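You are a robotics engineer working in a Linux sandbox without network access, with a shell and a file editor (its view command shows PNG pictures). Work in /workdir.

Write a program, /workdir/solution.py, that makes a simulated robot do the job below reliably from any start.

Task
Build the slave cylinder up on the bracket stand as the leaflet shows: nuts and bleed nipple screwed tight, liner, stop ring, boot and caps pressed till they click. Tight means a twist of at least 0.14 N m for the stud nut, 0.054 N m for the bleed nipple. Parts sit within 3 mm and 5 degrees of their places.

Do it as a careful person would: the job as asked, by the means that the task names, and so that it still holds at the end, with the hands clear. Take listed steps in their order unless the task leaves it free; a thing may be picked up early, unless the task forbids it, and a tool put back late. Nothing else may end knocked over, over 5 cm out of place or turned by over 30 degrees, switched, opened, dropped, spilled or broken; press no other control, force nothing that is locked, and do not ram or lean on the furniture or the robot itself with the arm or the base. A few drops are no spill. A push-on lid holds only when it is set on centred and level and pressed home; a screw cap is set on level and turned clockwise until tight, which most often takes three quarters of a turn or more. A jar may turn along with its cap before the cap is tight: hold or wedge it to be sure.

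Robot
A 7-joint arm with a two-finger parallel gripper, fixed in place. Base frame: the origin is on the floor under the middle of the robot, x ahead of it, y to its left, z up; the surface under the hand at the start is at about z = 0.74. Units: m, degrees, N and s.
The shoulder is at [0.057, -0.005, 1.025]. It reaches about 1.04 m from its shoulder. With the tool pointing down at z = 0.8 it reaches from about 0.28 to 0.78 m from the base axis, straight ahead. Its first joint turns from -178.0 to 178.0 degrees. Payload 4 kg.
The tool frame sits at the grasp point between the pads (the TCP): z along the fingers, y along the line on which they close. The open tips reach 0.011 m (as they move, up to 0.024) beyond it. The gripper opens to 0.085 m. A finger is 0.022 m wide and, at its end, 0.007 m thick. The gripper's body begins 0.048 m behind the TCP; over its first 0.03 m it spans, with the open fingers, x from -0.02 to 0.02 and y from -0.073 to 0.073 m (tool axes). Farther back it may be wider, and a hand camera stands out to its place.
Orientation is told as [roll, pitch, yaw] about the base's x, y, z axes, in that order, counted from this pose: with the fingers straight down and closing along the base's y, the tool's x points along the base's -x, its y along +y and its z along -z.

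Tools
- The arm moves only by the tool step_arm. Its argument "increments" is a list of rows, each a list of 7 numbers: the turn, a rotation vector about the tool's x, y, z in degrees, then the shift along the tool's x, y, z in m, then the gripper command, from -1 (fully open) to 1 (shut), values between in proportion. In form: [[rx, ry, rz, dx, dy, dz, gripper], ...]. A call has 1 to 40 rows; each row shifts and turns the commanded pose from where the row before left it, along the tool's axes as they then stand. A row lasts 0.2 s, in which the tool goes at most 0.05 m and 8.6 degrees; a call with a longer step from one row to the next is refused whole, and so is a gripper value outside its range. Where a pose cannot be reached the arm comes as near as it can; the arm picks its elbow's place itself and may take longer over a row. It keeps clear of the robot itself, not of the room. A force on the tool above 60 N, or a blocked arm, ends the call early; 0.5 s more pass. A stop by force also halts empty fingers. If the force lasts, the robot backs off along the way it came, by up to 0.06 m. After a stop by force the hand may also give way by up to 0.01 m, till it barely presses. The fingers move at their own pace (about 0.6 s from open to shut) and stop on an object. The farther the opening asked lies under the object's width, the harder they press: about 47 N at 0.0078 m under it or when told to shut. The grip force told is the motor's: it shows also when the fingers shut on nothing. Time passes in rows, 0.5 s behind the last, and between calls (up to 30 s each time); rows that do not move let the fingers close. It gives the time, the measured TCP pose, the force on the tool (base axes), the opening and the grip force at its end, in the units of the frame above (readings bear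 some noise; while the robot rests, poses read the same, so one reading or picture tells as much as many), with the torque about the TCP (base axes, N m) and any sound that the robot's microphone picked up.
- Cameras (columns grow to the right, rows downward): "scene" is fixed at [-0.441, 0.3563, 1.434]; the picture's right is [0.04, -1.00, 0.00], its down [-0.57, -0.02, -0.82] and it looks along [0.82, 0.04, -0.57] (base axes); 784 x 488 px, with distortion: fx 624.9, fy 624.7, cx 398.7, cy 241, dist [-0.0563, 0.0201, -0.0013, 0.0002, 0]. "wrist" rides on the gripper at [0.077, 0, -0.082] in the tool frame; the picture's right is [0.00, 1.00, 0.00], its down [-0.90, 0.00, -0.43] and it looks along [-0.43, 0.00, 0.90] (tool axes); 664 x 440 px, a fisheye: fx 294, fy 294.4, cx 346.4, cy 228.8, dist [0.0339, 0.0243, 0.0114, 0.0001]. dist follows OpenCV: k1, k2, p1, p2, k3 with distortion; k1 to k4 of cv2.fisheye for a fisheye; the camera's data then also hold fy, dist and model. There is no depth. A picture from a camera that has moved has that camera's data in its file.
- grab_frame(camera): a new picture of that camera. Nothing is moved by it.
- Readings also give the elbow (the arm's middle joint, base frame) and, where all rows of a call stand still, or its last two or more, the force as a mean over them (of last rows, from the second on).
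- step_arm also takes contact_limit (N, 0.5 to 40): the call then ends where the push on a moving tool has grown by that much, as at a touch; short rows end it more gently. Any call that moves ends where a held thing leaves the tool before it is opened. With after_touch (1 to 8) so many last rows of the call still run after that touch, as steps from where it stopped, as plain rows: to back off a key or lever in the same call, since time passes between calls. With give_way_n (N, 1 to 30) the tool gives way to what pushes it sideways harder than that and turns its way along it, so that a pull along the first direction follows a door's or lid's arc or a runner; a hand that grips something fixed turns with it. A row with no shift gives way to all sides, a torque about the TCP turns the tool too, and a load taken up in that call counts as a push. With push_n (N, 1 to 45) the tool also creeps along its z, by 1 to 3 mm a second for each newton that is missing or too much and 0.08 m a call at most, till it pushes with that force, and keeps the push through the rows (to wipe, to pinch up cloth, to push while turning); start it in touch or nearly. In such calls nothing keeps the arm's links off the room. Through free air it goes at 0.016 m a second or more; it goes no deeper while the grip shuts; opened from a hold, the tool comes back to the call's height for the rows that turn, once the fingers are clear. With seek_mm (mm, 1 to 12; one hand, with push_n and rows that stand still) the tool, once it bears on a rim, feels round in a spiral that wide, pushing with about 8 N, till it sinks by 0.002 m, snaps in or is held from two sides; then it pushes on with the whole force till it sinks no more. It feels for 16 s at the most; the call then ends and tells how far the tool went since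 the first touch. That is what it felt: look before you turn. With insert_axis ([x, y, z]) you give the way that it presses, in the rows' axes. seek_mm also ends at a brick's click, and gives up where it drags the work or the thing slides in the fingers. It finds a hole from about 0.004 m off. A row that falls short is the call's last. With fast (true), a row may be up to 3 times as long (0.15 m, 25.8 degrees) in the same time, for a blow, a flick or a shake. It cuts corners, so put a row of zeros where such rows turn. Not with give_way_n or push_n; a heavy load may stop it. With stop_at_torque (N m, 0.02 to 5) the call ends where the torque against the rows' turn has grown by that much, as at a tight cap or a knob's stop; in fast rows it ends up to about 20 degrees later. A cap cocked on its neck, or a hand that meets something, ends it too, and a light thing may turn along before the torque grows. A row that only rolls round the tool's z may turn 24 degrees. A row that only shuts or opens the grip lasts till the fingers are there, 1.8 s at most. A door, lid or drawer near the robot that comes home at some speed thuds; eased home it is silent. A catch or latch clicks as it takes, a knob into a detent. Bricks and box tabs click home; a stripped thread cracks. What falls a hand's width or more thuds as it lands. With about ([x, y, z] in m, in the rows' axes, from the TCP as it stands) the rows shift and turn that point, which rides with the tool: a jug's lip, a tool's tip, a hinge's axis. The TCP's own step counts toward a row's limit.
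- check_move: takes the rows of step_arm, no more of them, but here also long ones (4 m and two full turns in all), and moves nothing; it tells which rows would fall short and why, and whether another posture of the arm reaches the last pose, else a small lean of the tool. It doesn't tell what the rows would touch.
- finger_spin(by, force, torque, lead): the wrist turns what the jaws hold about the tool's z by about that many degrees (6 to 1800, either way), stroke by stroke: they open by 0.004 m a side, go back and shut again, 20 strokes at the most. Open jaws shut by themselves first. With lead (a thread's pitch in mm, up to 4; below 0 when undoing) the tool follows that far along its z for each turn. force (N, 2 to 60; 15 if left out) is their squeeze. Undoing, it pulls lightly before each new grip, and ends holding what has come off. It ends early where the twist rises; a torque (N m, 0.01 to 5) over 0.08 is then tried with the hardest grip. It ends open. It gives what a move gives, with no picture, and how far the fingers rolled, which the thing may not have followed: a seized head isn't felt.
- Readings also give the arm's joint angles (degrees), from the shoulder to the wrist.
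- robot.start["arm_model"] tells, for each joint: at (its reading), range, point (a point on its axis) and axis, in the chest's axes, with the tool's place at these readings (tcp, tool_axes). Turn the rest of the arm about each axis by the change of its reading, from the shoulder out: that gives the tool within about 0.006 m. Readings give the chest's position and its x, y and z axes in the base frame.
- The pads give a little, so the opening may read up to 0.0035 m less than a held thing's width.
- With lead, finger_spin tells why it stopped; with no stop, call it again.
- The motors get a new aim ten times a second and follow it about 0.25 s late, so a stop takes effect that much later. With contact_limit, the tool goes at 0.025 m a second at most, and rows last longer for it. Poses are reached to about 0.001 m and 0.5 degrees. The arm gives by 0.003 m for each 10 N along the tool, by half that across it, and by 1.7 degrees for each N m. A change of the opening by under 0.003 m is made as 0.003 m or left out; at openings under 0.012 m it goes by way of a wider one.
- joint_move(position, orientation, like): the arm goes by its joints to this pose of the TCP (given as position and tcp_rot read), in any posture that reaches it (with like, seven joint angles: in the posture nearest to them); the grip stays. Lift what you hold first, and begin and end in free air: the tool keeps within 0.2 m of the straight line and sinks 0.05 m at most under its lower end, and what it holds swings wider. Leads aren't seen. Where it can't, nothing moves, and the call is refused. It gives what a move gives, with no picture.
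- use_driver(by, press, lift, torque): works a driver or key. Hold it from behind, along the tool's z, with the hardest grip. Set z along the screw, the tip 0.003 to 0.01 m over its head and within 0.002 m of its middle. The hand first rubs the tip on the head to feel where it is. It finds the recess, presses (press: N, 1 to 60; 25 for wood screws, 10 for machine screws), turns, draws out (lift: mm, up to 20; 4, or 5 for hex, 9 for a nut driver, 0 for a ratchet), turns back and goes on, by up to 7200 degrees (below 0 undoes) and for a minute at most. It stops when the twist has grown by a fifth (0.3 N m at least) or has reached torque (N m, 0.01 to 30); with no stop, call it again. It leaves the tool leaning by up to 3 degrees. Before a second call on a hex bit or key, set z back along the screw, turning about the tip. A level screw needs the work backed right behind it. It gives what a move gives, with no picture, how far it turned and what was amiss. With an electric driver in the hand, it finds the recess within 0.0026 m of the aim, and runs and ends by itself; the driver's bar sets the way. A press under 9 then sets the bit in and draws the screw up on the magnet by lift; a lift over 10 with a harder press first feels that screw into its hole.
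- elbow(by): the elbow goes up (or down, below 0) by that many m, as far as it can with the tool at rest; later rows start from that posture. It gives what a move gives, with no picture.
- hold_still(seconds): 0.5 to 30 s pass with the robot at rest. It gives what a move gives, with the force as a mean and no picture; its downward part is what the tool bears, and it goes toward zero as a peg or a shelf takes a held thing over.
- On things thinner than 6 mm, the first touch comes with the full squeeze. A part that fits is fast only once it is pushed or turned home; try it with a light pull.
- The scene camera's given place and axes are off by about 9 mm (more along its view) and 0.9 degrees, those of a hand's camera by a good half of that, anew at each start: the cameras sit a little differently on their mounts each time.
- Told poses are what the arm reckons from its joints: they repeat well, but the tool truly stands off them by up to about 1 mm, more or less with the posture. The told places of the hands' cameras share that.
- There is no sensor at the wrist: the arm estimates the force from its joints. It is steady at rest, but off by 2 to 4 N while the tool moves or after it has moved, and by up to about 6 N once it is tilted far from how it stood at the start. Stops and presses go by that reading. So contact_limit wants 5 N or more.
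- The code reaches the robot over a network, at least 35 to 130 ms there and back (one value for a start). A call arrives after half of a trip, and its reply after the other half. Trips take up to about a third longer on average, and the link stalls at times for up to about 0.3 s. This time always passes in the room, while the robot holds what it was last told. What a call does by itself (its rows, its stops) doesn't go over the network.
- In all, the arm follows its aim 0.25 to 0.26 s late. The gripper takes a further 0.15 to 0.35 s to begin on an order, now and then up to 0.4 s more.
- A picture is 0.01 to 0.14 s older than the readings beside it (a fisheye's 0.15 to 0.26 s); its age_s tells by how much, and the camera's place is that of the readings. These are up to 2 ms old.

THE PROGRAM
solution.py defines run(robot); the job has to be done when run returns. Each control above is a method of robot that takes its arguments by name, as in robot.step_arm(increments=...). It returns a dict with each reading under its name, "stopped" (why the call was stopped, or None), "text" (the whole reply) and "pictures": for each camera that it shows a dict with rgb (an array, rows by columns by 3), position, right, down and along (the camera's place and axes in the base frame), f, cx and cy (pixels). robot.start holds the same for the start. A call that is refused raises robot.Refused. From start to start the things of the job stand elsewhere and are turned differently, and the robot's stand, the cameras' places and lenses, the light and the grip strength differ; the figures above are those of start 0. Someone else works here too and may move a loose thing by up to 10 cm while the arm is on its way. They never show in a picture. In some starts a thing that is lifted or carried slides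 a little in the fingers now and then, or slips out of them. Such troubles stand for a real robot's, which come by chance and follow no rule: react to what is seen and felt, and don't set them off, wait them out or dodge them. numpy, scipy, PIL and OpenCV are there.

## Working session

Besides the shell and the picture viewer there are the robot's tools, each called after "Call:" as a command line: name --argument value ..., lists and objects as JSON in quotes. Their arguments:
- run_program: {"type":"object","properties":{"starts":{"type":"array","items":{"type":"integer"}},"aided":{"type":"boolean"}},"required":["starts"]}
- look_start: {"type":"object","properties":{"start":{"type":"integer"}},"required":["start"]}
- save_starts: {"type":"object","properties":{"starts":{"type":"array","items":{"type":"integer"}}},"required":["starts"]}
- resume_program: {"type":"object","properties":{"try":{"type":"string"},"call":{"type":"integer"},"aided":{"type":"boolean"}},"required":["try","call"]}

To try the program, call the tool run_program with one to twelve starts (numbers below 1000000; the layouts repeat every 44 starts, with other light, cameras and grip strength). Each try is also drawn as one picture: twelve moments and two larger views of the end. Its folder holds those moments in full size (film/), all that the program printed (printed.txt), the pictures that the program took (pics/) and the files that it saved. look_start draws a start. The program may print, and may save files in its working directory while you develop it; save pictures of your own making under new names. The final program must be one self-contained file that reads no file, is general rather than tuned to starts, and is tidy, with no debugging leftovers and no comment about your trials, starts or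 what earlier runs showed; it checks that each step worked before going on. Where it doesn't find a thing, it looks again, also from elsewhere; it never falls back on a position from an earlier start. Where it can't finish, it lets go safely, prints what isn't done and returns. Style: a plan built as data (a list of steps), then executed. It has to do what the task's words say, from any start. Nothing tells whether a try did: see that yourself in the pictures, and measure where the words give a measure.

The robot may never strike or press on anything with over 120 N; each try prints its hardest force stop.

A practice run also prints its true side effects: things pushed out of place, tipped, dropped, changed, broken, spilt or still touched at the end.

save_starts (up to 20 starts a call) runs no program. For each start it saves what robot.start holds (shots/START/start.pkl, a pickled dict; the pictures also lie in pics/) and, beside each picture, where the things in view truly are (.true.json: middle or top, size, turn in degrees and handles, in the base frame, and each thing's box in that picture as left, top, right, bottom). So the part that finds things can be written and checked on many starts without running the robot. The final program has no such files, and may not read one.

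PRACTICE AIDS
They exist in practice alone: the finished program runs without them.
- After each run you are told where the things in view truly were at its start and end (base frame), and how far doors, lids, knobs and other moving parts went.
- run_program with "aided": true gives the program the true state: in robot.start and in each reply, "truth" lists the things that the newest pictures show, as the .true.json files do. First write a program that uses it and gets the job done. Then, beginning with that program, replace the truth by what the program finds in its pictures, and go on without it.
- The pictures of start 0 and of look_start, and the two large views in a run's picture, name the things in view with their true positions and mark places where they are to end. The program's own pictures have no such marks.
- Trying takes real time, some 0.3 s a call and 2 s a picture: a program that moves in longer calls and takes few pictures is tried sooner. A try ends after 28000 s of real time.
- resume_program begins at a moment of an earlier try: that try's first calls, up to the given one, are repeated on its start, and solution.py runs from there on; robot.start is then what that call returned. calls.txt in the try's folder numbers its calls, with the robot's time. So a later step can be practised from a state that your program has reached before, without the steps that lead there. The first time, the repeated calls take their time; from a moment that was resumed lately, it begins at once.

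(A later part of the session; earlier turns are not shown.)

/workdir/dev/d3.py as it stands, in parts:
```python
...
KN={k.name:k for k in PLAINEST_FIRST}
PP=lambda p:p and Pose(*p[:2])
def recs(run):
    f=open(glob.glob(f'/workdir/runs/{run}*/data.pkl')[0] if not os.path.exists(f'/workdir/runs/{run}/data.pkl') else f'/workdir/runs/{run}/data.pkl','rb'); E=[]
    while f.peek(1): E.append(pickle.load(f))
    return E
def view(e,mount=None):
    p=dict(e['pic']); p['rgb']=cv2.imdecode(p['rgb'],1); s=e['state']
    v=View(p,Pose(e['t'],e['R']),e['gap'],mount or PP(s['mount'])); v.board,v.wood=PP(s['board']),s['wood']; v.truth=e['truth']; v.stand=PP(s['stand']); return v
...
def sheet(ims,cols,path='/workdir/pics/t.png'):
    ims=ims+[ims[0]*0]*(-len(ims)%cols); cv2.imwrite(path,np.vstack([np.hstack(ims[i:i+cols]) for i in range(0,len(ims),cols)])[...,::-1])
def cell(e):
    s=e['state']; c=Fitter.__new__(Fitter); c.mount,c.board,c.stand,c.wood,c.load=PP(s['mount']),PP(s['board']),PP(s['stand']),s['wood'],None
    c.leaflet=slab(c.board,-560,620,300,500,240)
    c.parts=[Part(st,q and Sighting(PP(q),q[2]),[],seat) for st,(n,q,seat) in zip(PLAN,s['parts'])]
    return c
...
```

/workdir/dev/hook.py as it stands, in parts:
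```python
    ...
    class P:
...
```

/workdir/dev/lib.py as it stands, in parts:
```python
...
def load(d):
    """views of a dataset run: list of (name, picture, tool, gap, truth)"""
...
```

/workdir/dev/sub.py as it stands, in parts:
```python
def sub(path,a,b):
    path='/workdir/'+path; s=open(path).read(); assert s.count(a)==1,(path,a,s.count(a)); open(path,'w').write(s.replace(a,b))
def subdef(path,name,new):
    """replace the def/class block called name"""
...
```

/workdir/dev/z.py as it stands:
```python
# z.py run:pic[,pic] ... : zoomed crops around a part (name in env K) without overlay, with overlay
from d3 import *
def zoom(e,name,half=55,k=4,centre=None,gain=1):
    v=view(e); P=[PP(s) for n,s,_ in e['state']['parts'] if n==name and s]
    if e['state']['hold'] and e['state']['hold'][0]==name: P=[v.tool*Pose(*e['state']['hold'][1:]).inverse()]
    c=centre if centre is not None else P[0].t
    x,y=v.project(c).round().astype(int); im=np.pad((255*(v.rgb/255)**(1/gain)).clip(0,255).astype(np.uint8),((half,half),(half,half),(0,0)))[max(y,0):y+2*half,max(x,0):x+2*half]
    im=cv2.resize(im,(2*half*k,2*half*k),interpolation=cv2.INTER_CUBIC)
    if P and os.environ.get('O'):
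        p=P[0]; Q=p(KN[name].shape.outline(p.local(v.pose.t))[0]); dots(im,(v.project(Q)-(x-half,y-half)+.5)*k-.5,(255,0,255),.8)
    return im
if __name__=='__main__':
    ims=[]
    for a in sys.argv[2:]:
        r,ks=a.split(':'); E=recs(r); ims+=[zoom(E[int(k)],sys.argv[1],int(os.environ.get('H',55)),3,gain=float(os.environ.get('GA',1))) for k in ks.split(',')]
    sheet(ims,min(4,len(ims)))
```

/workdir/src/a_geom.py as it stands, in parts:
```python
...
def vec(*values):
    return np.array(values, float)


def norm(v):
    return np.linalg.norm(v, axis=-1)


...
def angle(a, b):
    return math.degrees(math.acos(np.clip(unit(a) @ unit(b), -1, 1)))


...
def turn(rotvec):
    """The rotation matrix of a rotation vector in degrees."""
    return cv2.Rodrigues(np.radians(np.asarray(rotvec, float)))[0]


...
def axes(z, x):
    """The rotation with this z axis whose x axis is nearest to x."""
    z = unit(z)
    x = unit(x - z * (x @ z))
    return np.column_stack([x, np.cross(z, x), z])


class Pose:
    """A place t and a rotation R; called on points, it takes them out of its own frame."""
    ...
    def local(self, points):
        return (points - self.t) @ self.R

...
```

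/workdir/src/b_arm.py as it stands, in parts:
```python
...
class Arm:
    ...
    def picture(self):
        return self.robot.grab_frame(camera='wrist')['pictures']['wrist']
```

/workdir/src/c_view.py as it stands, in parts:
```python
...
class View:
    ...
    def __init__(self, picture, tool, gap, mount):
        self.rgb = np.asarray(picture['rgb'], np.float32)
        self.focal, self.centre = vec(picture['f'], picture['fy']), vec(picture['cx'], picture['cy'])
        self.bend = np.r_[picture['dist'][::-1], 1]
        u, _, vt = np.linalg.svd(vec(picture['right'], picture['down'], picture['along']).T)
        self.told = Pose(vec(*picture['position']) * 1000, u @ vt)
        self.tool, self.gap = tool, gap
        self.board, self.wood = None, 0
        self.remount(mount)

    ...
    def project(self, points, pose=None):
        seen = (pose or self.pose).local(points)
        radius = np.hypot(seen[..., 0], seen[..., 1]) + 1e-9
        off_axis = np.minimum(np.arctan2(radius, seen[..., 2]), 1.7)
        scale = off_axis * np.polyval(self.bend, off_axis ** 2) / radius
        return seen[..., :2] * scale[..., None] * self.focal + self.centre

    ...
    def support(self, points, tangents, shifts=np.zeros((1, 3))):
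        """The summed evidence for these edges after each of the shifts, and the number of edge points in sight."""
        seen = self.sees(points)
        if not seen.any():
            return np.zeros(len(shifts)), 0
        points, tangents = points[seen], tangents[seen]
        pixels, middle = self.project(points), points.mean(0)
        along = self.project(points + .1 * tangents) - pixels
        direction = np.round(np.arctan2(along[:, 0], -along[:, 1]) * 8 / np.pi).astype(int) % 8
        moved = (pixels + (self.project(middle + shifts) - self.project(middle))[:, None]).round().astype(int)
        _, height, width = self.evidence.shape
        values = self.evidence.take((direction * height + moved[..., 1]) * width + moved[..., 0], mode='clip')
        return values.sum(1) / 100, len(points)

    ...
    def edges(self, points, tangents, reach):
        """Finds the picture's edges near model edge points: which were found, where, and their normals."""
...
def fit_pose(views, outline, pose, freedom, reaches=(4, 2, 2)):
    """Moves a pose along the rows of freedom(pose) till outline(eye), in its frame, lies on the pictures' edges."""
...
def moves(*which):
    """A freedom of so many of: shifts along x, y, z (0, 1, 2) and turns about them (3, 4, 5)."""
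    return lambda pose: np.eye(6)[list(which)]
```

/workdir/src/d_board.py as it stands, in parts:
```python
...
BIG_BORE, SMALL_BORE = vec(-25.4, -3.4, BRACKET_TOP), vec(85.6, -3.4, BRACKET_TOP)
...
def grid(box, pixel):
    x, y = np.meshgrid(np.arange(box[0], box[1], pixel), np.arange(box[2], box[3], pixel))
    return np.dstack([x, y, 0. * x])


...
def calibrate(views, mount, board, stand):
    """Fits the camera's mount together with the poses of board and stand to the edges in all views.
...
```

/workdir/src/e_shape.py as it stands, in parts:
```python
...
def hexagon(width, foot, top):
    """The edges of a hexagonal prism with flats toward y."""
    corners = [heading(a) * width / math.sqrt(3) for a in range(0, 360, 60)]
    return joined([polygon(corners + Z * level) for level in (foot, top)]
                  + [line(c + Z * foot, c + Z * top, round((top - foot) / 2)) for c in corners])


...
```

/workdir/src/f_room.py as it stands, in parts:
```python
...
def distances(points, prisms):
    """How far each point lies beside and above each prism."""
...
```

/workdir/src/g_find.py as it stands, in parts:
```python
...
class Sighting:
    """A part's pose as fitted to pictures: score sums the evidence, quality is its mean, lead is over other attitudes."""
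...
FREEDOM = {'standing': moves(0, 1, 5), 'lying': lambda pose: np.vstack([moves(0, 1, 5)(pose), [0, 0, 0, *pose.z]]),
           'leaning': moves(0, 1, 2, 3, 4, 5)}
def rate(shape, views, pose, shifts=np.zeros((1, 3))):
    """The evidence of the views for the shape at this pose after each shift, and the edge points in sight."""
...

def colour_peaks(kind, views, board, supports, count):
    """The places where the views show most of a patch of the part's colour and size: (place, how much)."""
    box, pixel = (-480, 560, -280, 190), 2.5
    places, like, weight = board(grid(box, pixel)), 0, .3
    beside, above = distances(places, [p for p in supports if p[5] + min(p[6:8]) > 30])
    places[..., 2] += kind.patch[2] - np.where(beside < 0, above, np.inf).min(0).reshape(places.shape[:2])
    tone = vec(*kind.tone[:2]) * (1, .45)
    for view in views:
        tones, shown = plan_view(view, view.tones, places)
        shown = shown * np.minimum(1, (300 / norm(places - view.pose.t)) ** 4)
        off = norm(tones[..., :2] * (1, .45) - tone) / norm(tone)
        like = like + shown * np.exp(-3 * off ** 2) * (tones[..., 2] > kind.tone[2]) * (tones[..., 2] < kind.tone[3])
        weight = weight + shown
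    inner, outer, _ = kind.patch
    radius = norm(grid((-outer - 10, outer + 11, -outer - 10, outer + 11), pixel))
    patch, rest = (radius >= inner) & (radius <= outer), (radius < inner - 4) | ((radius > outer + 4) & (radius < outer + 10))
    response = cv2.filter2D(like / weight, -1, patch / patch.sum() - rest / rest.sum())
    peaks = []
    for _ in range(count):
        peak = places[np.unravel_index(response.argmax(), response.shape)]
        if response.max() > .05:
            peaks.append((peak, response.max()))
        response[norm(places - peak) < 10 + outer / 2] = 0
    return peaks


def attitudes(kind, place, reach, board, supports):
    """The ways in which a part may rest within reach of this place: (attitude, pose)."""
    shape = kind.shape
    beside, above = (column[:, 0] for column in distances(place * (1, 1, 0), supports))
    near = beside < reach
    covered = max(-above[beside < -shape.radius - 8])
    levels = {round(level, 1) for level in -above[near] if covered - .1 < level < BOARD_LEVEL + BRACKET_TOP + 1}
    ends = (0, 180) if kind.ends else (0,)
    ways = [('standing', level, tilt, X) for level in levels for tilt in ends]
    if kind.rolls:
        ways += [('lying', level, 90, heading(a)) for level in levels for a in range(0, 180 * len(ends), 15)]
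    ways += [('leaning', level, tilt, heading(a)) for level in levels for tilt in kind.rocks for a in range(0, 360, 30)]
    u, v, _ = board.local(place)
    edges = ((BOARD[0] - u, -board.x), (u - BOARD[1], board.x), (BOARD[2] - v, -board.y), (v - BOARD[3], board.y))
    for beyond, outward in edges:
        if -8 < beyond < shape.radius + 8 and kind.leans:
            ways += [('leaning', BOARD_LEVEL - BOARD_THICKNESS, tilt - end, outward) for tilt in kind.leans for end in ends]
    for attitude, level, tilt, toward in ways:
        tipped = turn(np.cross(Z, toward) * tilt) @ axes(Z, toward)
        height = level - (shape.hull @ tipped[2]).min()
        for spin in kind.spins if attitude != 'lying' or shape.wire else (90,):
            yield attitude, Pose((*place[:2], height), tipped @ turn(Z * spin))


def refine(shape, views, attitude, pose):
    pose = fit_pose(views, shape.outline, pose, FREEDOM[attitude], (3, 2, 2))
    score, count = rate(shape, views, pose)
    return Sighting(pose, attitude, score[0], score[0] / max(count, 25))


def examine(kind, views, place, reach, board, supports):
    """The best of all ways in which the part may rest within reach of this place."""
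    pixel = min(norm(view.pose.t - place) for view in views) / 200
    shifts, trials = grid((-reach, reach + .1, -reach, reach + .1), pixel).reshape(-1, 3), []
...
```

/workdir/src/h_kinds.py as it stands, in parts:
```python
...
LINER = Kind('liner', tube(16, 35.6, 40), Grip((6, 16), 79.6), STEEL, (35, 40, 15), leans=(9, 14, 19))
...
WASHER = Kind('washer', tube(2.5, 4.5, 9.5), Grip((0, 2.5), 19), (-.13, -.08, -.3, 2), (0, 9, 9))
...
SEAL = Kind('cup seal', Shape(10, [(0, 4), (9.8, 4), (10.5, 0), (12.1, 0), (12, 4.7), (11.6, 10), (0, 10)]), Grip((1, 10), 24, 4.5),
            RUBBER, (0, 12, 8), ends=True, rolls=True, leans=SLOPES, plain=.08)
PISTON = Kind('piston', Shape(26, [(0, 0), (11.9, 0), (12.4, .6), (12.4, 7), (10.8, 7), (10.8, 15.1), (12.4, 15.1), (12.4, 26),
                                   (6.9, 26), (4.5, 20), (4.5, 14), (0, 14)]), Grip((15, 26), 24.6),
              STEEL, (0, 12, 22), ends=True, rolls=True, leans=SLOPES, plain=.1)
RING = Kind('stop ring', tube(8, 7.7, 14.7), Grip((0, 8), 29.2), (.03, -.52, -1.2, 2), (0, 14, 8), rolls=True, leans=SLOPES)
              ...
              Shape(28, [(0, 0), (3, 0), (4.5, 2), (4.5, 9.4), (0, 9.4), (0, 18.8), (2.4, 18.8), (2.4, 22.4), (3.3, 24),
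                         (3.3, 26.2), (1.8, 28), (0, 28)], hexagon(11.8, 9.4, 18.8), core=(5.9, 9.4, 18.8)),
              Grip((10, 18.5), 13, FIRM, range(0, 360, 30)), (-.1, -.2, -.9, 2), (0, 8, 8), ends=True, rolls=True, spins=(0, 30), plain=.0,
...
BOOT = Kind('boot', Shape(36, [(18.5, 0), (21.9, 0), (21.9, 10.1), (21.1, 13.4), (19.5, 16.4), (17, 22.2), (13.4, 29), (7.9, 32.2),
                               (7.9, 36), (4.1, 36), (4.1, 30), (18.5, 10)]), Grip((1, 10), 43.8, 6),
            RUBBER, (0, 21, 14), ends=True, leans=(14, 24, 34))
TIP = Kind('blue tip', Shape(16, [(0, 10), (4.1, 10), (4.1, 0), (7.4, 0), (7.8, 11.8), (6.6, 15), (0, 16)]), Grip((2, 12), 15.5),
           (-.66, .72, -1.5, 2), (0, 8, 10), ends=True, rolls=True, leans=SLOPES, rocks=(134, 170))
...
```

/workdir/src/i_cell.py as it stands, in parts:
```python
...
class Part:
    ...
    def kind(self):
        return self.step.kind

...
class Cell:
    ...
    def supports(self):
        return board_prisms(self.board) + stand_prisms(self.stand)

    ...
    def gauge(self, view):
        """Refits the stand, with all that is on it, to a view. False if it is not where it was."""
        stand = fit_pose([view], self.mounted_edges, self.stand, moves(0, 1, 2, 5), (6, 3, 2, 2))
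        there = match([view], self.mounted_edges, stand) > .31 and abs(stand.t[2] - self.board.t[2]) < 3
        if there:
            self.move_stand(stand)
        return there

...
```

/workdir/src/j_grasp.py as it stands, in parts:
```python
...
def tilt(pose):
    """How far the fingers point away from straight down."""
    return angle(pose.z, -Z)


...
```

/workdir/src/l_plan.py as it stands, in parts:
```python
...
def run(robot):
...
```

```bash
cd /workdir/dev; cat > t_m2.py <<'E'
from d3 import *
TR={'thick washer':WASHER,'cylinder piston':PISTON,'brass stop ring':RING,'steel liner':LINER,'rubber boot':BOOT,'blue rod tip':TIP,'cup seal':SEAL}
def errs(E,mount=None,off=0):
    A=[];B=[]
    for i,e in enumerate(E):
        if e['name'].startswith('take '):
            for t in e['truth']:
                k=TR.get(t['name'])
                if k and k.name==e['name'][5:] and t['tilt']==0:
                    v=view(e,mount); v.centre=v.centre+off; P=Pose(vec(*t['centre'])*1000)
                    if norm(P.t-v.pose.t)>210 or tilt(v.tool)>15: continue
                    lev=v.board.t[2]-752
                    f=fit_pose([v],k.shape.outline,P+Z*lev,moves(0,1),(4,3,2,2)); A.append((f.t-P.t)@v.tool.R)
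        if e['name'].startswith('set_in') and tilt(Pose(e['t'],e['R']))<15 and e['name'][7:] in ('washer','nut','barrel','spring'):
            T=[t for t in e['truth'] if t['name']=='steel liner']
            if T:
                v=view(e,mount); v.centre=v.centre+off; c=cell(e); c.gauge(v); B.append((c.stand(BIG_BORE-8*Z)-vec(*T[0]['centre'])*1000)@v.tool.R)
    return np.array(A),np.array(B)
if __name__=='__main__':
  for s in (0,2,7,8,9,12,13,15,17,22,26):
    E=recs(f'044_start{s}'); A,B=errs(E); print(s,'take',A.mean(0).round(2),A.std(0).round(1),'stand',B.mean(0).round(2),B.std(0).round(1),'diff',(A.mean(0)-B.mean(0)).round(2))
E
python t_m2.py
```

```text
0 take [-0.29  0.44  0.09] [0.4 0.4 0. ] stand [ 0.04  0.83 -0.2 ] [0.5 0.4 0.3] diff [-0.32 -0.39  0.29]
2 take [-0.44  0.27  0.39] [0.5 0.5 0. ] stand [-0.46 -0.16  0.14] [0.4 0.6 0.6] diff [0.03 0.43 0.25]
7 take [-0.97  0.35  0.06] [0.5 0.4 0. ] stand [-0.03  1.13 -0.12] [0.6 0.9 0.3] diff [-0.94 -0.78  0.18]
8 take [-0.5   0.27  0.18] [0.4 0.5 0. ] stand [-0.57  0.41 -0.24] [0.5 0.7 0.5] diff [ 0.07 -0.14  0.42]
9 take [-0.47  0.3  -0.06] [0.3 0.4 0. ] stand [-0.3   0.03 -0.04] [0.3 0.5 0.2] diff [-0.17  0.27 -0.03]
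12 take [-0.52  0.61 -0.34] [0.3 0.4 0. ] stand [-0.25  0.44 -0.31] [0.7 0.5 0.4] diff [-0.27  0.17 -0.04]
13 take [-0.96  0.82  0.15] [0.1 0.2 0. ] stand [-1.15 -0.11  0.34] [0.4 0.4 0.3] diff [ 0.19  0.93 -0.19]
15 take [-0.39 -0.04 -0.01] [0.5 0.5 0. ] stand [-0.44  0.48 -0.13] [0.5 0.4 0.2] diff [ 0.04 -0.51  0.12]
17 take [-0.19  0.86  0.29] [0.2 0.1 0. ] stand [-0.05  0.87 -0.23] [0.3 0.5 0.5] diff [-0.14 -0.02  0.52]
22 take [-0.42  0.23  0.23] [0.5 0.3 0. ] stand [0.22 0.12 0.08] [0.8 0.6 0.4] diff [-0.63  0.11  0.15]
26 take [-0.66  0.53  0.24] [0.3 0.2 0. ] stand [-0.11 -0.36 -0.24] [0.4 0.6 0.7] diff [-0.54  0.89  0.49]
```

```bash
cd /workdir/dev; cat > t_m3.py <<'E'
from t_m2 import *
def resid(V,board,stand):
    r=[]
    for v in V:
        for o,p in ((stand_edges,stand),(board_edges,board)):
            P,T=o(p.local(v.pose.t)); f,px,n=v.edges(p(P),T@p.R.T,2); r.append(((v.project(p(P[f]))-px)*n).sum(1))
    r=np.concatenate(r); return np.log(1+(r/.33)**2).mean()
R={}
for s in (0,7,9,13,22,26):
    E=recs(f'044_start{s}'); n=[i for i,e in enumerate(E) if e['state']['board']][0]; st=E[n]['state']
    for off in (-1.5,0,1.5):
        V=[view(e,PP(st['mount'])) for e in E[n-7:n]]
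        for v in V: v.centre=v.centre+off; v.board=None
        m,b,sd=calibrate(V,PP(st['mount']),PP(st['board']),PP(st['stand'])); A,B=errs(E,m,off)
        R.setdefault(off,[]).append(np.r_[resid(V,b,sd),A.mean(0)[:2],B.mean(0)[:2],m.t])
for k,v in R.items(): print(k,np.mean(v,0).round(3))
E
python t_m3.py
```

```text
-1.5 [ 0.67 -0.31  0.08 -0.13  0.07  1.45  3.   -0.65]
0 [ 0.67 -0.59  0.46 -0.19  0.28  2.13  3.4  -0.76]
1.5 [ 0.75 -0.85  0.81 -0.32  0.58  2.81  3.79 -0.88]
```

```bash
cd /workdir && rm -rf /tmp/src_bak3 && cp -r src /tmp/src_bak3 && cat dev/lib.py | head -30; cat dev/mk.sh; head -24 src/a_geom.py; cat > dev/t_i.py <<'E'
# benchmark of examine on recorded inspect sequences
from d3 import *
from multiprocessing import Pool
TRUE={'gasket':'flange gasket','liner':'steel liner','barrel':'cylinder barrel','washer':'thick washer','nut':'stud nut','spring':'return spring','cup seal':'cup seal','piston':'cylinder piston','stop ring':'brass stop ring','bleed nipple':'bleed nipple','red cap':'red dust cap','rod':'clutch rod','boot':'rubber boot','blue tip':'blue rod tip'}
def one(run):
    E=recs(run); out=[]; i=0; done=set()
    n=[i for i,e in enumerate(E) if e['state']['board']][0]; st=E[n]['state']
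    V=[view(e,PP(st['mount'])) for e in E[n-7:n]]
    for v in V: v.board=None
    mount,board,_=calibrate(V,PP(st['mount']),PP(st['board']),PP(st['stand']))
    while i<len(E):
        e=E[i]
        if not e['name'].startswith('inspect'): i+=1; continue
        j=i+1
        while j<len(E) and j-i<4 and E[j]['name']==e['name']: j+=1
        k=KN[e['name'][8:]]; c=cell(e); c.board=board; p=[q for q in c.parts if q.kind is k and not q.fitted][0]; V=[view(x,mount) for x in E[i:j]]
        for v in V: v.board=board
        key=(k.name,tuple((p.seen.pose.t/8).round()),j-i)
        T=[t for x in E[i:j] for t in x['truth'] if t['name']==TRUE[k.name]]; T=T and min(T,key=lambda t:norm(vec(*t['centre'])*1000-p.seen.pose.t))
        if key not in done:
            done.add(key); S=[examine(k,V[:m],p.seen.pose.t,6,c.board,c.supports()) for m in range(1,j-i+1)]
            there=bool(T) and norm(vec(*T['centre'])*1000-p.seen.pose.t)<12; s=S[-1]
            tl=angle(s.pose.z,Z); tt=T['tilt'] if there else -1
            if not k.ends: tl,tt=min(tl,180-tl),min(tt,180-tt)
            out.append(dict(run=run[4:],i=i,kind=k.name,there=there,q=[x.quality for x in S],lead=[x.lead for x in S],ok=abs(tl-tt)<20,tilt=(round(tl),tt),err=vec(*T['centre'])*1000-s.pose.t if there else Z*0,z=s.pose.z,plain=k.plain))
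        i=j
    return out
if __name__=='__main__':
    runs=[f'044_start{s}' for s in (0,2,7,8,9,12,13,15,17,22,26,38)]
    with Pool(2) as P: R=sum(P.map(one,runs,1),[])
    pickle.dump(R,open(f'/tmp/ti_{sys.argv[1]}.pkl','wb'))
    for k in KN:
        A=[r for r in R if r['kind']==k and r['there']]; F=[r for r in R if r['kind']==k and not r['there']]
        q=np.array([r['q'][-1] for r in A]); e=np.array([r['err'] for r in A])
        print('%-12s n%2d wrong %d plain %.2f q min %.2f p25 %.2f med %.2f lead %3.0f err z %.1f xy %.1f | false %s'%(k,len(A),sum(not r['ok'] for r in A),KN[k].plain,q.min(),np.percentile(q,25),np.median(q),np.median([r['lead'][-1] for r in A]),e[:,2].mean(),norm(e[:,:2]).mean(),' '.join('%.2f/%.2f'%(r['q'][0],r['q'][-1]) for r in F[:9])))
    for r in R:
        if r['there'] and (not r['ok'] or r['q'][-1]<r['plain']): print(r['run'],r['i'],r['kind'],r['tilt'],np.round(r['q'],2),np.round(r['lead']))
E
cd dev && time python t_i.py old
```

```text
import glob,pickle,json,sys,time,os
exec(''.join(open(f).read() for f in sorted(glob.glob('/workdir/src/*.py'))))
from mont import mont
np.set_printoptions(suppress=True,linewidth=200,precision=2)
def truth0(s):
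    th={}
    for c in('scene','wrist'):
        for t in json.load(open(f'/workdir/shots/{s%44}/pics/000_{c}.true.json'))['things']: th[(t['name'],tuple(t.get('centre',[])))]=t
    return list(th.values())
def true_board(s):
    g=[t for t in truth0(s) if 'gasket' in t['name']][0]; R=turn(Z*g['yaw']); o=vec(*g['centre'])*1000-R@vec(-303,35,0)
    o=R@(np.round(R.T@o/50)*50); return Pose((o[0],o[1],752),R)
def blocks_on(v,im,blocks,proj):
    for b in blocks:
        for i,j in itertools.combinations(range(8),2):
            if bin(i^j).count('1')==1:
                q=proj(v.tool(np.linspace(b[i],b[j],8))); cv2.polylines(im,[(q*16).astype(np.int32)],False,(255,0,255),1,cv2.LINE_AA,4)
CAM=Pose((77,0,-82),np.array([[0,1,0],[-.9023,0,-.4311],[-.4311,0,.9023]]).T)
def load(d):
    """views of a dataset run: list of (name, picture, tool, gap, truth)"""
    out=[]
    if os.path.exists(d+'/data.pkl'):
        f=open(d+'/data.pkl','rb'); E=[]
        while f.peek(1):
            e=pickle.load(f); E+=e if isinstance(e,list) else [e]
        for e in E:
            p=dict(e['pic']); p['rgb']=cv2.imdecode(p['rgb'],1); out.append((e['name'],p,Pose(e['t'],e['R']),e['gap'],e.get('truth')))
        return out
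    for f in sorted(glob.glob(d+'/pics/*_wrist.json'))[1:]:
        j=json.load(open(f)); j['rgb']=cv2.imread(f[:-4]+'png')[...,::-1]
#!/bin/bash
# mk.sh extra.py : src/a..  + extra -> solution.py
cd /workdir; cat "$@" > solution.py; python3 -c "import ast;ast.parse(open('solution.py').read())"
"""Builds the slave cylinder up on its bracket stand, in the order of the leaflet.

Lengths are in mm, angles in degrees, places in the robot's base frame unless said otherwise.
The job board's frame has x along the board to the right, y away from the robot and z up.
"""
import contextlib
import functools
import itertools
import math
from dataclasses import dataclass, field

import cv2
import numpy as np
from scipy.spatial.transform import Rotation

X, Y, Z = np.eye(3)


class Trouble(Exception):
    """A step did not go as it should."""


# ---------------------------------------------------------------- geometry

gasket       n12 wrong 0 plain 0.20 q min 0.93 p25 0.95 med 1.02 lead 111 err z 0.6 xy 2.9 | false 
liner        n13 wrong 1 plain 0.20 q min -0.13 p25 0.51 med 0.62 lead 325 err z -0.5 xy 0.9 | false -0.40/-0.41
barrel       n11 wrong 0 plain 0.03 q min 0.28 p25 0.32 med 0.34 lead  91 err z -0.1 xy 4.5 | false 
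boot         n 5 wrong 0 plain 0.20 q min 0.40 p25 0.83 med 0.83 lead 157 err z 0.0 xy 0.9 | false -0.37/-0.37
stop ring    n 9 wrong 0 plain 0.20 q min 0.33 p25 0.84 med 0.93 lead 100 err z 0.2 xy 1.5 | false 
red cap      n11 wrong 2 plain 0.20 q min 0.05 p25 0.28 med 0.43 lead  16 err z -0.0 xy 1.1 | false 0.10/-0.11 0.34/0.03 0.13/0.02 0.52/-0.13 0.26/0.07 0.07/-0.11 0.45/0.13 0.13/0.12
blue tip     n 6 wrong 0 plain 0.20 q min 0.52 p25 0.79 med 0.99 lead  21 err z 0.0 xy 0.9 | false 0.33/0.24 0.37/-0.01 -0.06/-0.21 0.59/0.40 0.36/-0.06 0.14/-0.03 -0.02/-0.14 0.10/-0.10 0.10/-0.14
piston       n10 wrong 0 plain 0.10 q min 0.14 p25 0.21 med 0.30 lead  30 err z 0.0 xy 0.8 | false 
cup seal     n15 wrong 1 plain 0.08 q min 0.31 p25 0.52 med 0.88 lead  27 err z -0.1 xy 1.0 | false -0.00/-0.04 -0.33/-0.39 -0.17/-0.21 -0.17/-0.33 0.07/-0.08 -0.04/-0.34 -0.17/-0.21 -0.25/-0.39 -0.34/-0.36
washer       n23 wrong 0 plain 0.20 q min 0.42 p25 0.77 med 0.79 lead 150 err z 0.1 xy 1.1 | false 
spring       n13 wrong 0 plain 0.00 q min -0.04 p25 0.24 med 0.36 lead 108 err z -0.0 xy 1.2 | false 
rod          n 6 wrong 0 plain 0.00 q min 0.31 p25 0.32 med 0.35 lead 135 err z -5.0 xy 4.7 | false 1.02/1.02 0.34/0.34 1.02/1.02
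bleed nipple n14 wrong 1 plain 0.00 q min 0.05 p25 0.10 med 0.16 lead  33 err z -0.7 xy 0.8 | false 0.01/-0.09 0.27/-0.10
nut          n22 wrong 0 plain 0.05 q min 0.43 p25 0.64 med 0.68 lead  31 err z 0.2 xy 1.3 | false 
start0 40 cup seal (134, 45) [0.71 0.44] [36. 25.]
start0 70 red cap (132, 48) [0.74 0.31 0.28] [12.  3. 29.]
start0 162 red cap (137, 48) [0.4  0.05] [2. 6.]
start17 34 spring (90, 90) [ 0.37 -0.04] [84. 55.]
start17 63 bleed nipple (180, 0) [0.12 0.05] [9. 8.]
start38 16 liner (0, 86) [-0.05 -0.13] [82.  7.]
real	0m56.987s
user	1m51.265s
sys	0m1.633s
```

```bash
cd /workdir/dev && python - <<'E'
import pickle,numpy as np
np.set_printoptions(suppress=True,precision=2)
for r in pickle.load(open('/tmp/ti_old.pkl','rb')):
    if r['kind']=='rod': print(r['run'],r['i'],r['there'],np.round(r['q'],2),r['err'])
E
cd ..; dev/G 044_start9 "inspect rod" 8; dev/G 044_start12 "inspect rod" 8; cd dev; O=1 H=70 python z.py rod 044_start12:$(grep -m1 "inspect rod" ../runs/044_start12/log.txt | awk '{print $NF","$NF+1}') ; cp ../pics/t.png /tmp/a.png;  O=1 H=35 GA=1.5 python z.py "red cap" 044_start0:70,71,72,73; python -c "
import cv2,numpy as np
a=cv2.imread('/tmp/a.png');b=cv2.imread('/workdir/pics/t.png');cv2.imwrite('/workdir/pics/t.png',np.vstack([a,b]))"
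```

```text
start9 59 True [0.32] [ 4.42 -6.79 -0.1 ]
start9 61 True [0.43] [ -1.08   0.03 -15.1 ]
start9 64 False [1.02] [0. 0. 0.]
start12 58 True [0.37] [ 6.44 -3.14 -0.4 ]
start12 60 False [0.34] [0. 0. 0.]
start15 86 True [0.33] [ 5.84 -5.1  -0.2 ]
start15 89 False [1.02] [0. 0. 0.]
start17 74 True [0.31] [  1.47  -1.35 -14.7 ]
start26 57 True [0.37] [ 0.66 -1.81  0.4 ]
415 inspect rod True standing [346.4 47.8 37.1] tilt 0 q 0.32 lead 132 err [4.3 -6.8 0.] 0 p59
415 grasp_for rod skew0 cost 1.1 tilt 20->20 open 20 drop 1.0 p59
418 TROUBLE take rod the rod is no longer where it was | tip [345.4 51.7 93.2] tilt 20 gap 20.4 sq 0 F [-0.4 0.4 0.6] p60 ['[354.3 46.1 37.1] 0 -45.0'
422 inspect rod True standing [355. 46.8 52.1] tilt 0 q 0.44 lead 144 err [-1.1 0. -15.] 0 p61
422 grasp_for rod skew0 cost 1.1 tilt 20->20 open 20 drop 1.0 p61
427 lower short 0.0 tip [353.4 50.4 68.2] tilt 20 gap 19.9 sq 0 F [0. 0.2 1.] p62
433 has_slid True INHAND [-5. 0.1 15.1] tilt 0/0 SLID p63
433 TROUBLE set_in rod the rod has slid in the fingers | tip [84.1 0.7 177.3] tilt 20 gap 7.9 sq 57 F [0. -0.7 0.8] p63 ['[85.2 -2.9 146.1] 0 -45.0']
439 lower short 15.0 tip [150. -170.2 67.6] tilt 20 gap 7.9 sq 58 F [0. -0.5 1.] STOP p63
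408 inspect rod True standing [352.8 46.1 52.1] tilt 0 q 0.34 lead 134 err [0.7 0. -15.3] 0 p58
408 grasp_for rod skew0 cost 0.5 tilt 10->10 open 20 drop 1.0 p58
411 TROUBLE take rod the rod is no longer where it was | tip [352. 48.2 107.4] tilt 10 gap 19.5 sq 0 F [-1. 0.8 -0.4] p59 ['[353.2 46.6 36.8] 0 -45.0'
415 inspect rod True standing [354.6 47. 37.1] tilt 0 q 0.35 lead 135 err [-1.2 0.7 -0.3] 0 p60
415 grasp_for rod skew0 cost 0.5 tilt 10->10 open 20 drop 1.0 p60
419 lower short 0.0 tip [352. 49.9 50.3] tilt 10 gap 19.5 sq 0 F [-1.1 1.1 2.] p61
425 tb rod True m 0.44 seat [0.1 0.1 0.] INHAND [-1.4 0.1 -2.1] tilt 1/0 p62
427 lower short 0.0 tip [85.7 -0.7 131.2] tilt 10 gap 8.0 sq 58 F [1.6 3.7 3.3] p62
429 set_in rod tip [85.6 -1.9 163.7] tilt 10 gap 14.4 sq 0 F [-0.7 0.5 0.1] p62Traceback (most recent call last):
  File "/workdir/dev/z.py", line 15, in <module>
    r,ks=a.split(':'); E=recs(r); ims+=[zoom(E[int(k)],sys.argv[1],int(os.environ.get('H',55)),3,gain=float(os.environ.get('GA',1))) for k in ks.split(',')]
                                        ~~~~^^^^^^^^^^^^^^^^^^^^^^^^^^^^^^^^^^^^^^^^^^^^^^^^^^^^^^^^^^^^^^^^^^^^^^^^^^^^^^^^^^^^^^^^
  File "/workdir/dev/z.py", line 6, in zoom
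    c=centre if centre is not None else P[0].t
                                        ~^^^
IndexError: list index out of range
```

View /workdir/pics/t.png

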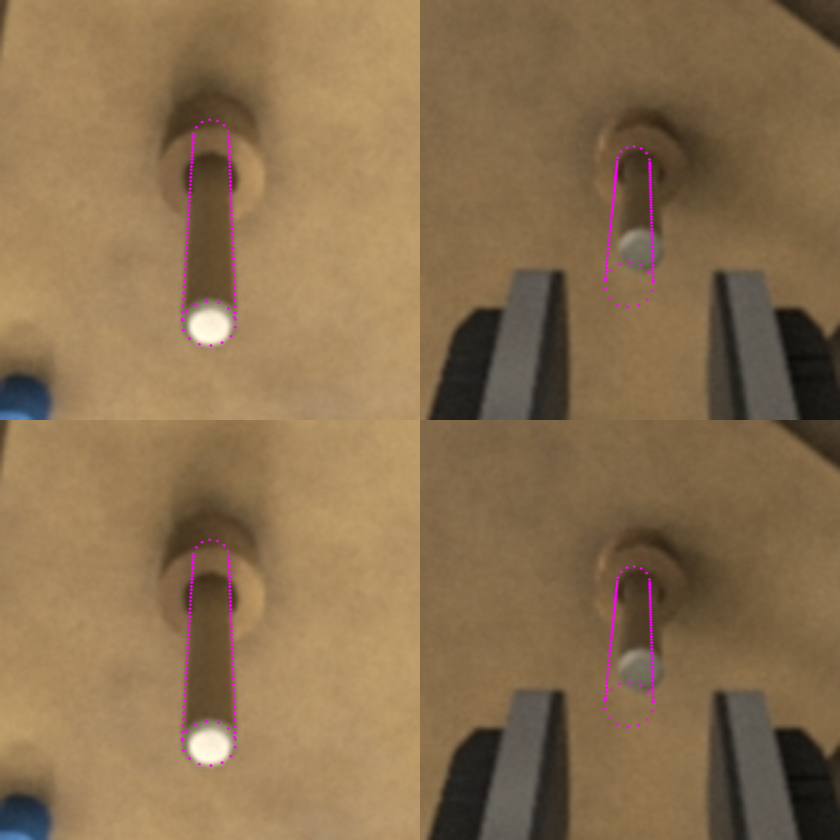

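```bash
cd /workdir && cat dev/sub.py; python - <<'E'
import sys; sys.path.insert(0,'dev')
from sub import *
sub('src/a_geom.py','from scipy.spatial.transform import Rotation','from scipy.spatial.distance import cdist\nfrom scipy.spatial.transform import Rotation')
sub('src/c_view.py',"vec(picture['cx'], picture['cy'])","vec(picture['cx'], picture['cy']) - .5")
sub('src/c_view.py','''and the number of edge points in sight."""''','''and the number of edge points in sight.

        Points that crowd in the picture share one vote.
        """''')
sub('src/c_view.py',"        return values.sum(1) / 100, len(points)","""        spacing = max(1.5, 1.8 * self.focal[0] / norm(middle - self.pose.t))
        votes = 1 / np.maximum(0, 1 - cdist(pixels, pixels) / spacing).sum(1)
        return values @ votes / 100, votes.sum()""")
sub('src/h_kinds.py','hexagon(11.8, 9.4, 18.8), core=(5.9,','hexagon(12.1, 9.4, 18.8), core=(6,')
sub('src/g_find.py','''def colour_peaks(''','''def broad(supports):
    """The supports without the small holders."""
    return [p for p in supports if p[5] + min(p[6:8]) > 30]


def colour_peaks(''')
sub('src/g_find.py',"[p for p in supports if p[5] + min(p[6:8]) > 30])\n    places","broad(supports))\n    places")
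sub('src/g_find.py',"distances(place * (1, 1, 0), supports))","distances(place * (1, 1, 0), supports if shape.height < 30 else broad(supports)))")
sub('src/g_find.py','''        tipped = turn(np.cross(Z, toward) * tilt) @ axes(Z, toward)
        height = level - (shape.hull @ tipped[2]).min()
        for spin in kind.spins if attitude != 'lying' or shape.wire else (90,):
            yield attitude, Pose((*place[:2], height), tipped @ turn(Z * spin))
''','''        for spin in kind.spins if attitude != 'lying' or shape.wire else (90,):
            R = turn(np.cross(Z, toward) * tilt) @ axes(Z, toward) @ turn(Z * spin)
            yield attitude, Pose((*place[:2], level - (shape.hull @ R[2]).min()), R)


def rests(shape, pose, supports):
    """Whether a shape at this pose has a support under its middle and does not lie in the board or the stand."""
    hull = pose(shape.hull)
    beside, above = distances((*pose.t[:2], hull[:, 2].min()), supports)
    return ((beside < 1.5) & (abs(above) < 4)).any() and np.maximum(*distances(hull, broad(supports))).min() > -4
''')
subdef('src/g_find.py','refine','''def refine(shape, views, attitude, pose):
    """Fits a pose to the views; several views may also correct its height a little."""
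    pose = fit_pose(views, shape.outline, pose, FREEDOM[attitude], (3, 2, 2))
    if len(views) > 1 and attitude != 'leaning':
        rise = fit_pose(views, shape.outline, pose, moves(0, 1, 2), (3, 2)).t[2] - pose.t[2]
        pose = fit_pose(views, shape.outline, pose + Z * np.clip(rise, -1, 1), FREEDOM[attitude], (2, 2))
    score, count = rate(shape, views, pose)
    return Sighting(pose, attitude, score[0], score[0] / max(count, 25))
''')
subdef('src/g_find.py','examine','''def examine(kind, views, place, reach, board, supports, expected=None):
    """The best of all ways in which the part may rest within reach of this place; one like the expected pose is favoured."""
    pixel = min(norm(view.pose.t - place) for view in views) / 200
    shifts, trials = grid((-reach, reach + .1, -reach, reach + .1), pixel).reshape(-1, 3), []
    for attitude, pose in attitudes(kind, place, reach, board, supports):
        scores, _ = rate(kind.shape, views, pose, shifts)
        trials.append(Sighting(pose + shifts[scores.argmax()], attitude, scores.max()))
    trials = sorted((trial for trial in trials if rests(kind.shape, trial.pose, supports)), key=lambda trial: -trial.score)
    if not trials:
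        return Sighting(Pose(place), 'standing', quality=-1)

    def alike(first, second):
        apart = angle(first.x, second.x) if kind.keyed else angle(first.z, second.z)
        return (apart if kind.ends or kind.keyed else min(apart, 180 - apart)) < 35

    others = [trial for trial in trials if not alike(trial.pose, trials[0].pose)]
    fits = [refine(kind.shape, views, trial.attitude, trial.pose) for trial in trials[:5] + others[:3]]
    for fit in fits:
        fit.score += 10 * bool(expected and alike(fit.pose, expected)) - (3 + .08 * abs(fit.score)) * (fit.attitude == 'leaning')
    best = max(fits, key=lambda fit: fit.score)
    best.lead = best.score - max([fit.score for fit in fits if not alike(fit.pose, best.pose)], default=-99)
    return best
''')
E
cd dev && time python t_i.py new
```

```text
def sub(path,a,b):
    path='/workdir/'+path; s=open(path).read(); assert s.count(a)==1,(path,a,s.count(a)); open(path,'w').write(s.replace(a,b))
def subdef(path,name,new):
    """replace the def/class block called name"""
    import re
    path='/workdir/'+path; L=open(path).read().split('\n'); idx=[i for i,l in enumerate(L) if re.match(r'\s*(def|class) '+name+r'\b',l)]; assert len(idx)==1,(name,idx)
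    i=idx[0]; ind=len(L[i])-len(L[i].lstrip()); j=i+1
    while j<len(L) and (not L[j].strip() or len(L[j])-len(L[j].lstrip())>ind): j+=1
    while not L[j-1].strip(): j-=1
    L[i:j]=new.strip('\n').split('\n') if new.strip() else []; open(path,'w').write('\n'.join(L))
gasket       n12 wrong 0 plain 0.20 q min 0.91 p25 0.96 med 1.02 lead 102 err z 0.6 xy 2.7 | false 
liner        n13 wrong 1 plain 0.20 q min -0.14 p25 0.50 med 0.64 lead 307 err z -0.4 xy 0.8 | false -0.43/-0.41
barrel       n11 wrong 0 plain 0.03 q min 0.32 p25 0.36 med 0.38 lead  81 err z -0.1 xy 4.4 | false 
boot         n 5 wrong 0 plain 0.20 q min 0.37 p25 0.83 med 0.83 lead 132 err z 0.0 xy 0.8 | false -0.37/-0.41
stop ring    n 9 wrong 0 plain 0.20 q min 0.48 p25 0.89 med 0.96 lead  93 err z 0.0 xy 1.3 | false 
red cap      n11 wrong 2 plain 0.20 q min 0.28 p25 0.50 med 0.68 lead  11 err z -0.4 xy 0.9 | false 0.15/-0.20 -0.07/-0.28 0.16/-0.17 0.00/-0.13 0.05/-0.07 0.14/-0.10 0.11/-0.12 0.17/0.03
blue tip     n 6 wrong 0 plain 0.20 q min 0.42 p25 0.88 med 0.99 lead  20 err z 0.1 xy 0.8 | false -0.02/0.03 0.22/-0.28 -0.13/-0.29 0.54/0.23 0.05/-0.14 0.22/-0.13 -0.25/-0.14 -0.08/-0.25 -0.29/-0.38
piston       n10 wrong 0 plain 0.10 q min 0.20 p25 0.44 med 0.51 lead  66 err z -0.4 xy 0.8 | false 
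cup seal     n15 wrong 0 plain 0.08 q min 0.49 p25 0.65 med 0.85 lead  28 err z -0.2 xy 0.9 | false 0.01/-0.05 -0.28/-0.38 -0.12/-0.26 -0.16/-0.30 0.06/-0.15 -0.08/-0.22 -0.15/-0.25 -0.22/-0.37 -0.36/-0.45
washer       n23 wrong 0 plain 0.20 q min 0.42 p25 0.78 med 0.84 lead 139 err z 0.1 xy 1.0 | false 
spring       n13 wrong 0 plain 0.00 q min 0.02 p25 0.35 med 0.50 lead  76 err z -0.2 xy 1.1 | false 
rod          n 6 wrong 0 plain 0.00 q min 0.39 p25 0.41 med 0.44 lead 122 err z -0.0 xy 0.9 | false 0.94/0.94 0.46/0.46 0.96/0.96
bleed nipple n14 wrong 0 plain 0.00 q min -0.07 p25 0.12 med 0.20 lead  19 err z -0.5 xy 0.7 | false 0.06/-0.08 0.31/-0.10
nut          n22 wrong 0 plain 0.05 q min 0.48 p25 0.70 med 0.76 lead  26 err z 0.2 xy 1.2 | false 
start0 70 red cap (132, 48) [0.69 0.31 0.31] [0. 1. 8.]
start0 162 red cap (132, 48) [0.45 0.28] [ 2. 11.]
start12 50 bleed nipple (90, 90) [ 0.44 -0.07] [16.  4.]
start38 16 liner (0, 86) [-0.1  -0.14] [67. 10.]
real	1m7.620s
user	2m11.885s
sys	0m1.332s
```

```bash
cd /workdir/dev && python - <<'E'
from z import *
import pickle
R=pickle.load(open('/tmp/ti_new.pkl','rb')); f=[r for r in R if r['kind']=='blue tip' and not r['there'] and r['q'][0]>.5][0]; print(f['run'],f['i'])
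ims=[]
E=recs('044_start0'); T=[t for t in E[70]['truth'] if 'red' in t['name']][0]; print(T)
ims+=[zoom(E[k],'red cap',25,6,centre=vec(*T['centre'])*1000,gain=1.4) for k in (70,71,72,163)]
os.environ['O']='1'
E=recs('044_start12'); ims+=[zoom(E[k],'bleed nipple',50,3,gain=1.4) for k in (50,51)]
E=recs('044_'+f['run']); ims+=[zoom(E[k],'blue tip',50,3) for k in (f['i'],f['i']+1)]
sheet(ims,4)
E
```

```text
start15 131
{'name': 'red dust cap', 'centre': [0.464, 0.273, 0.76], 'size': [0.013, 0.013, 0.012], 'yaw': -72.0, 'tilt': 48, 'foot_top_z': [0.75, 0.771]}
```

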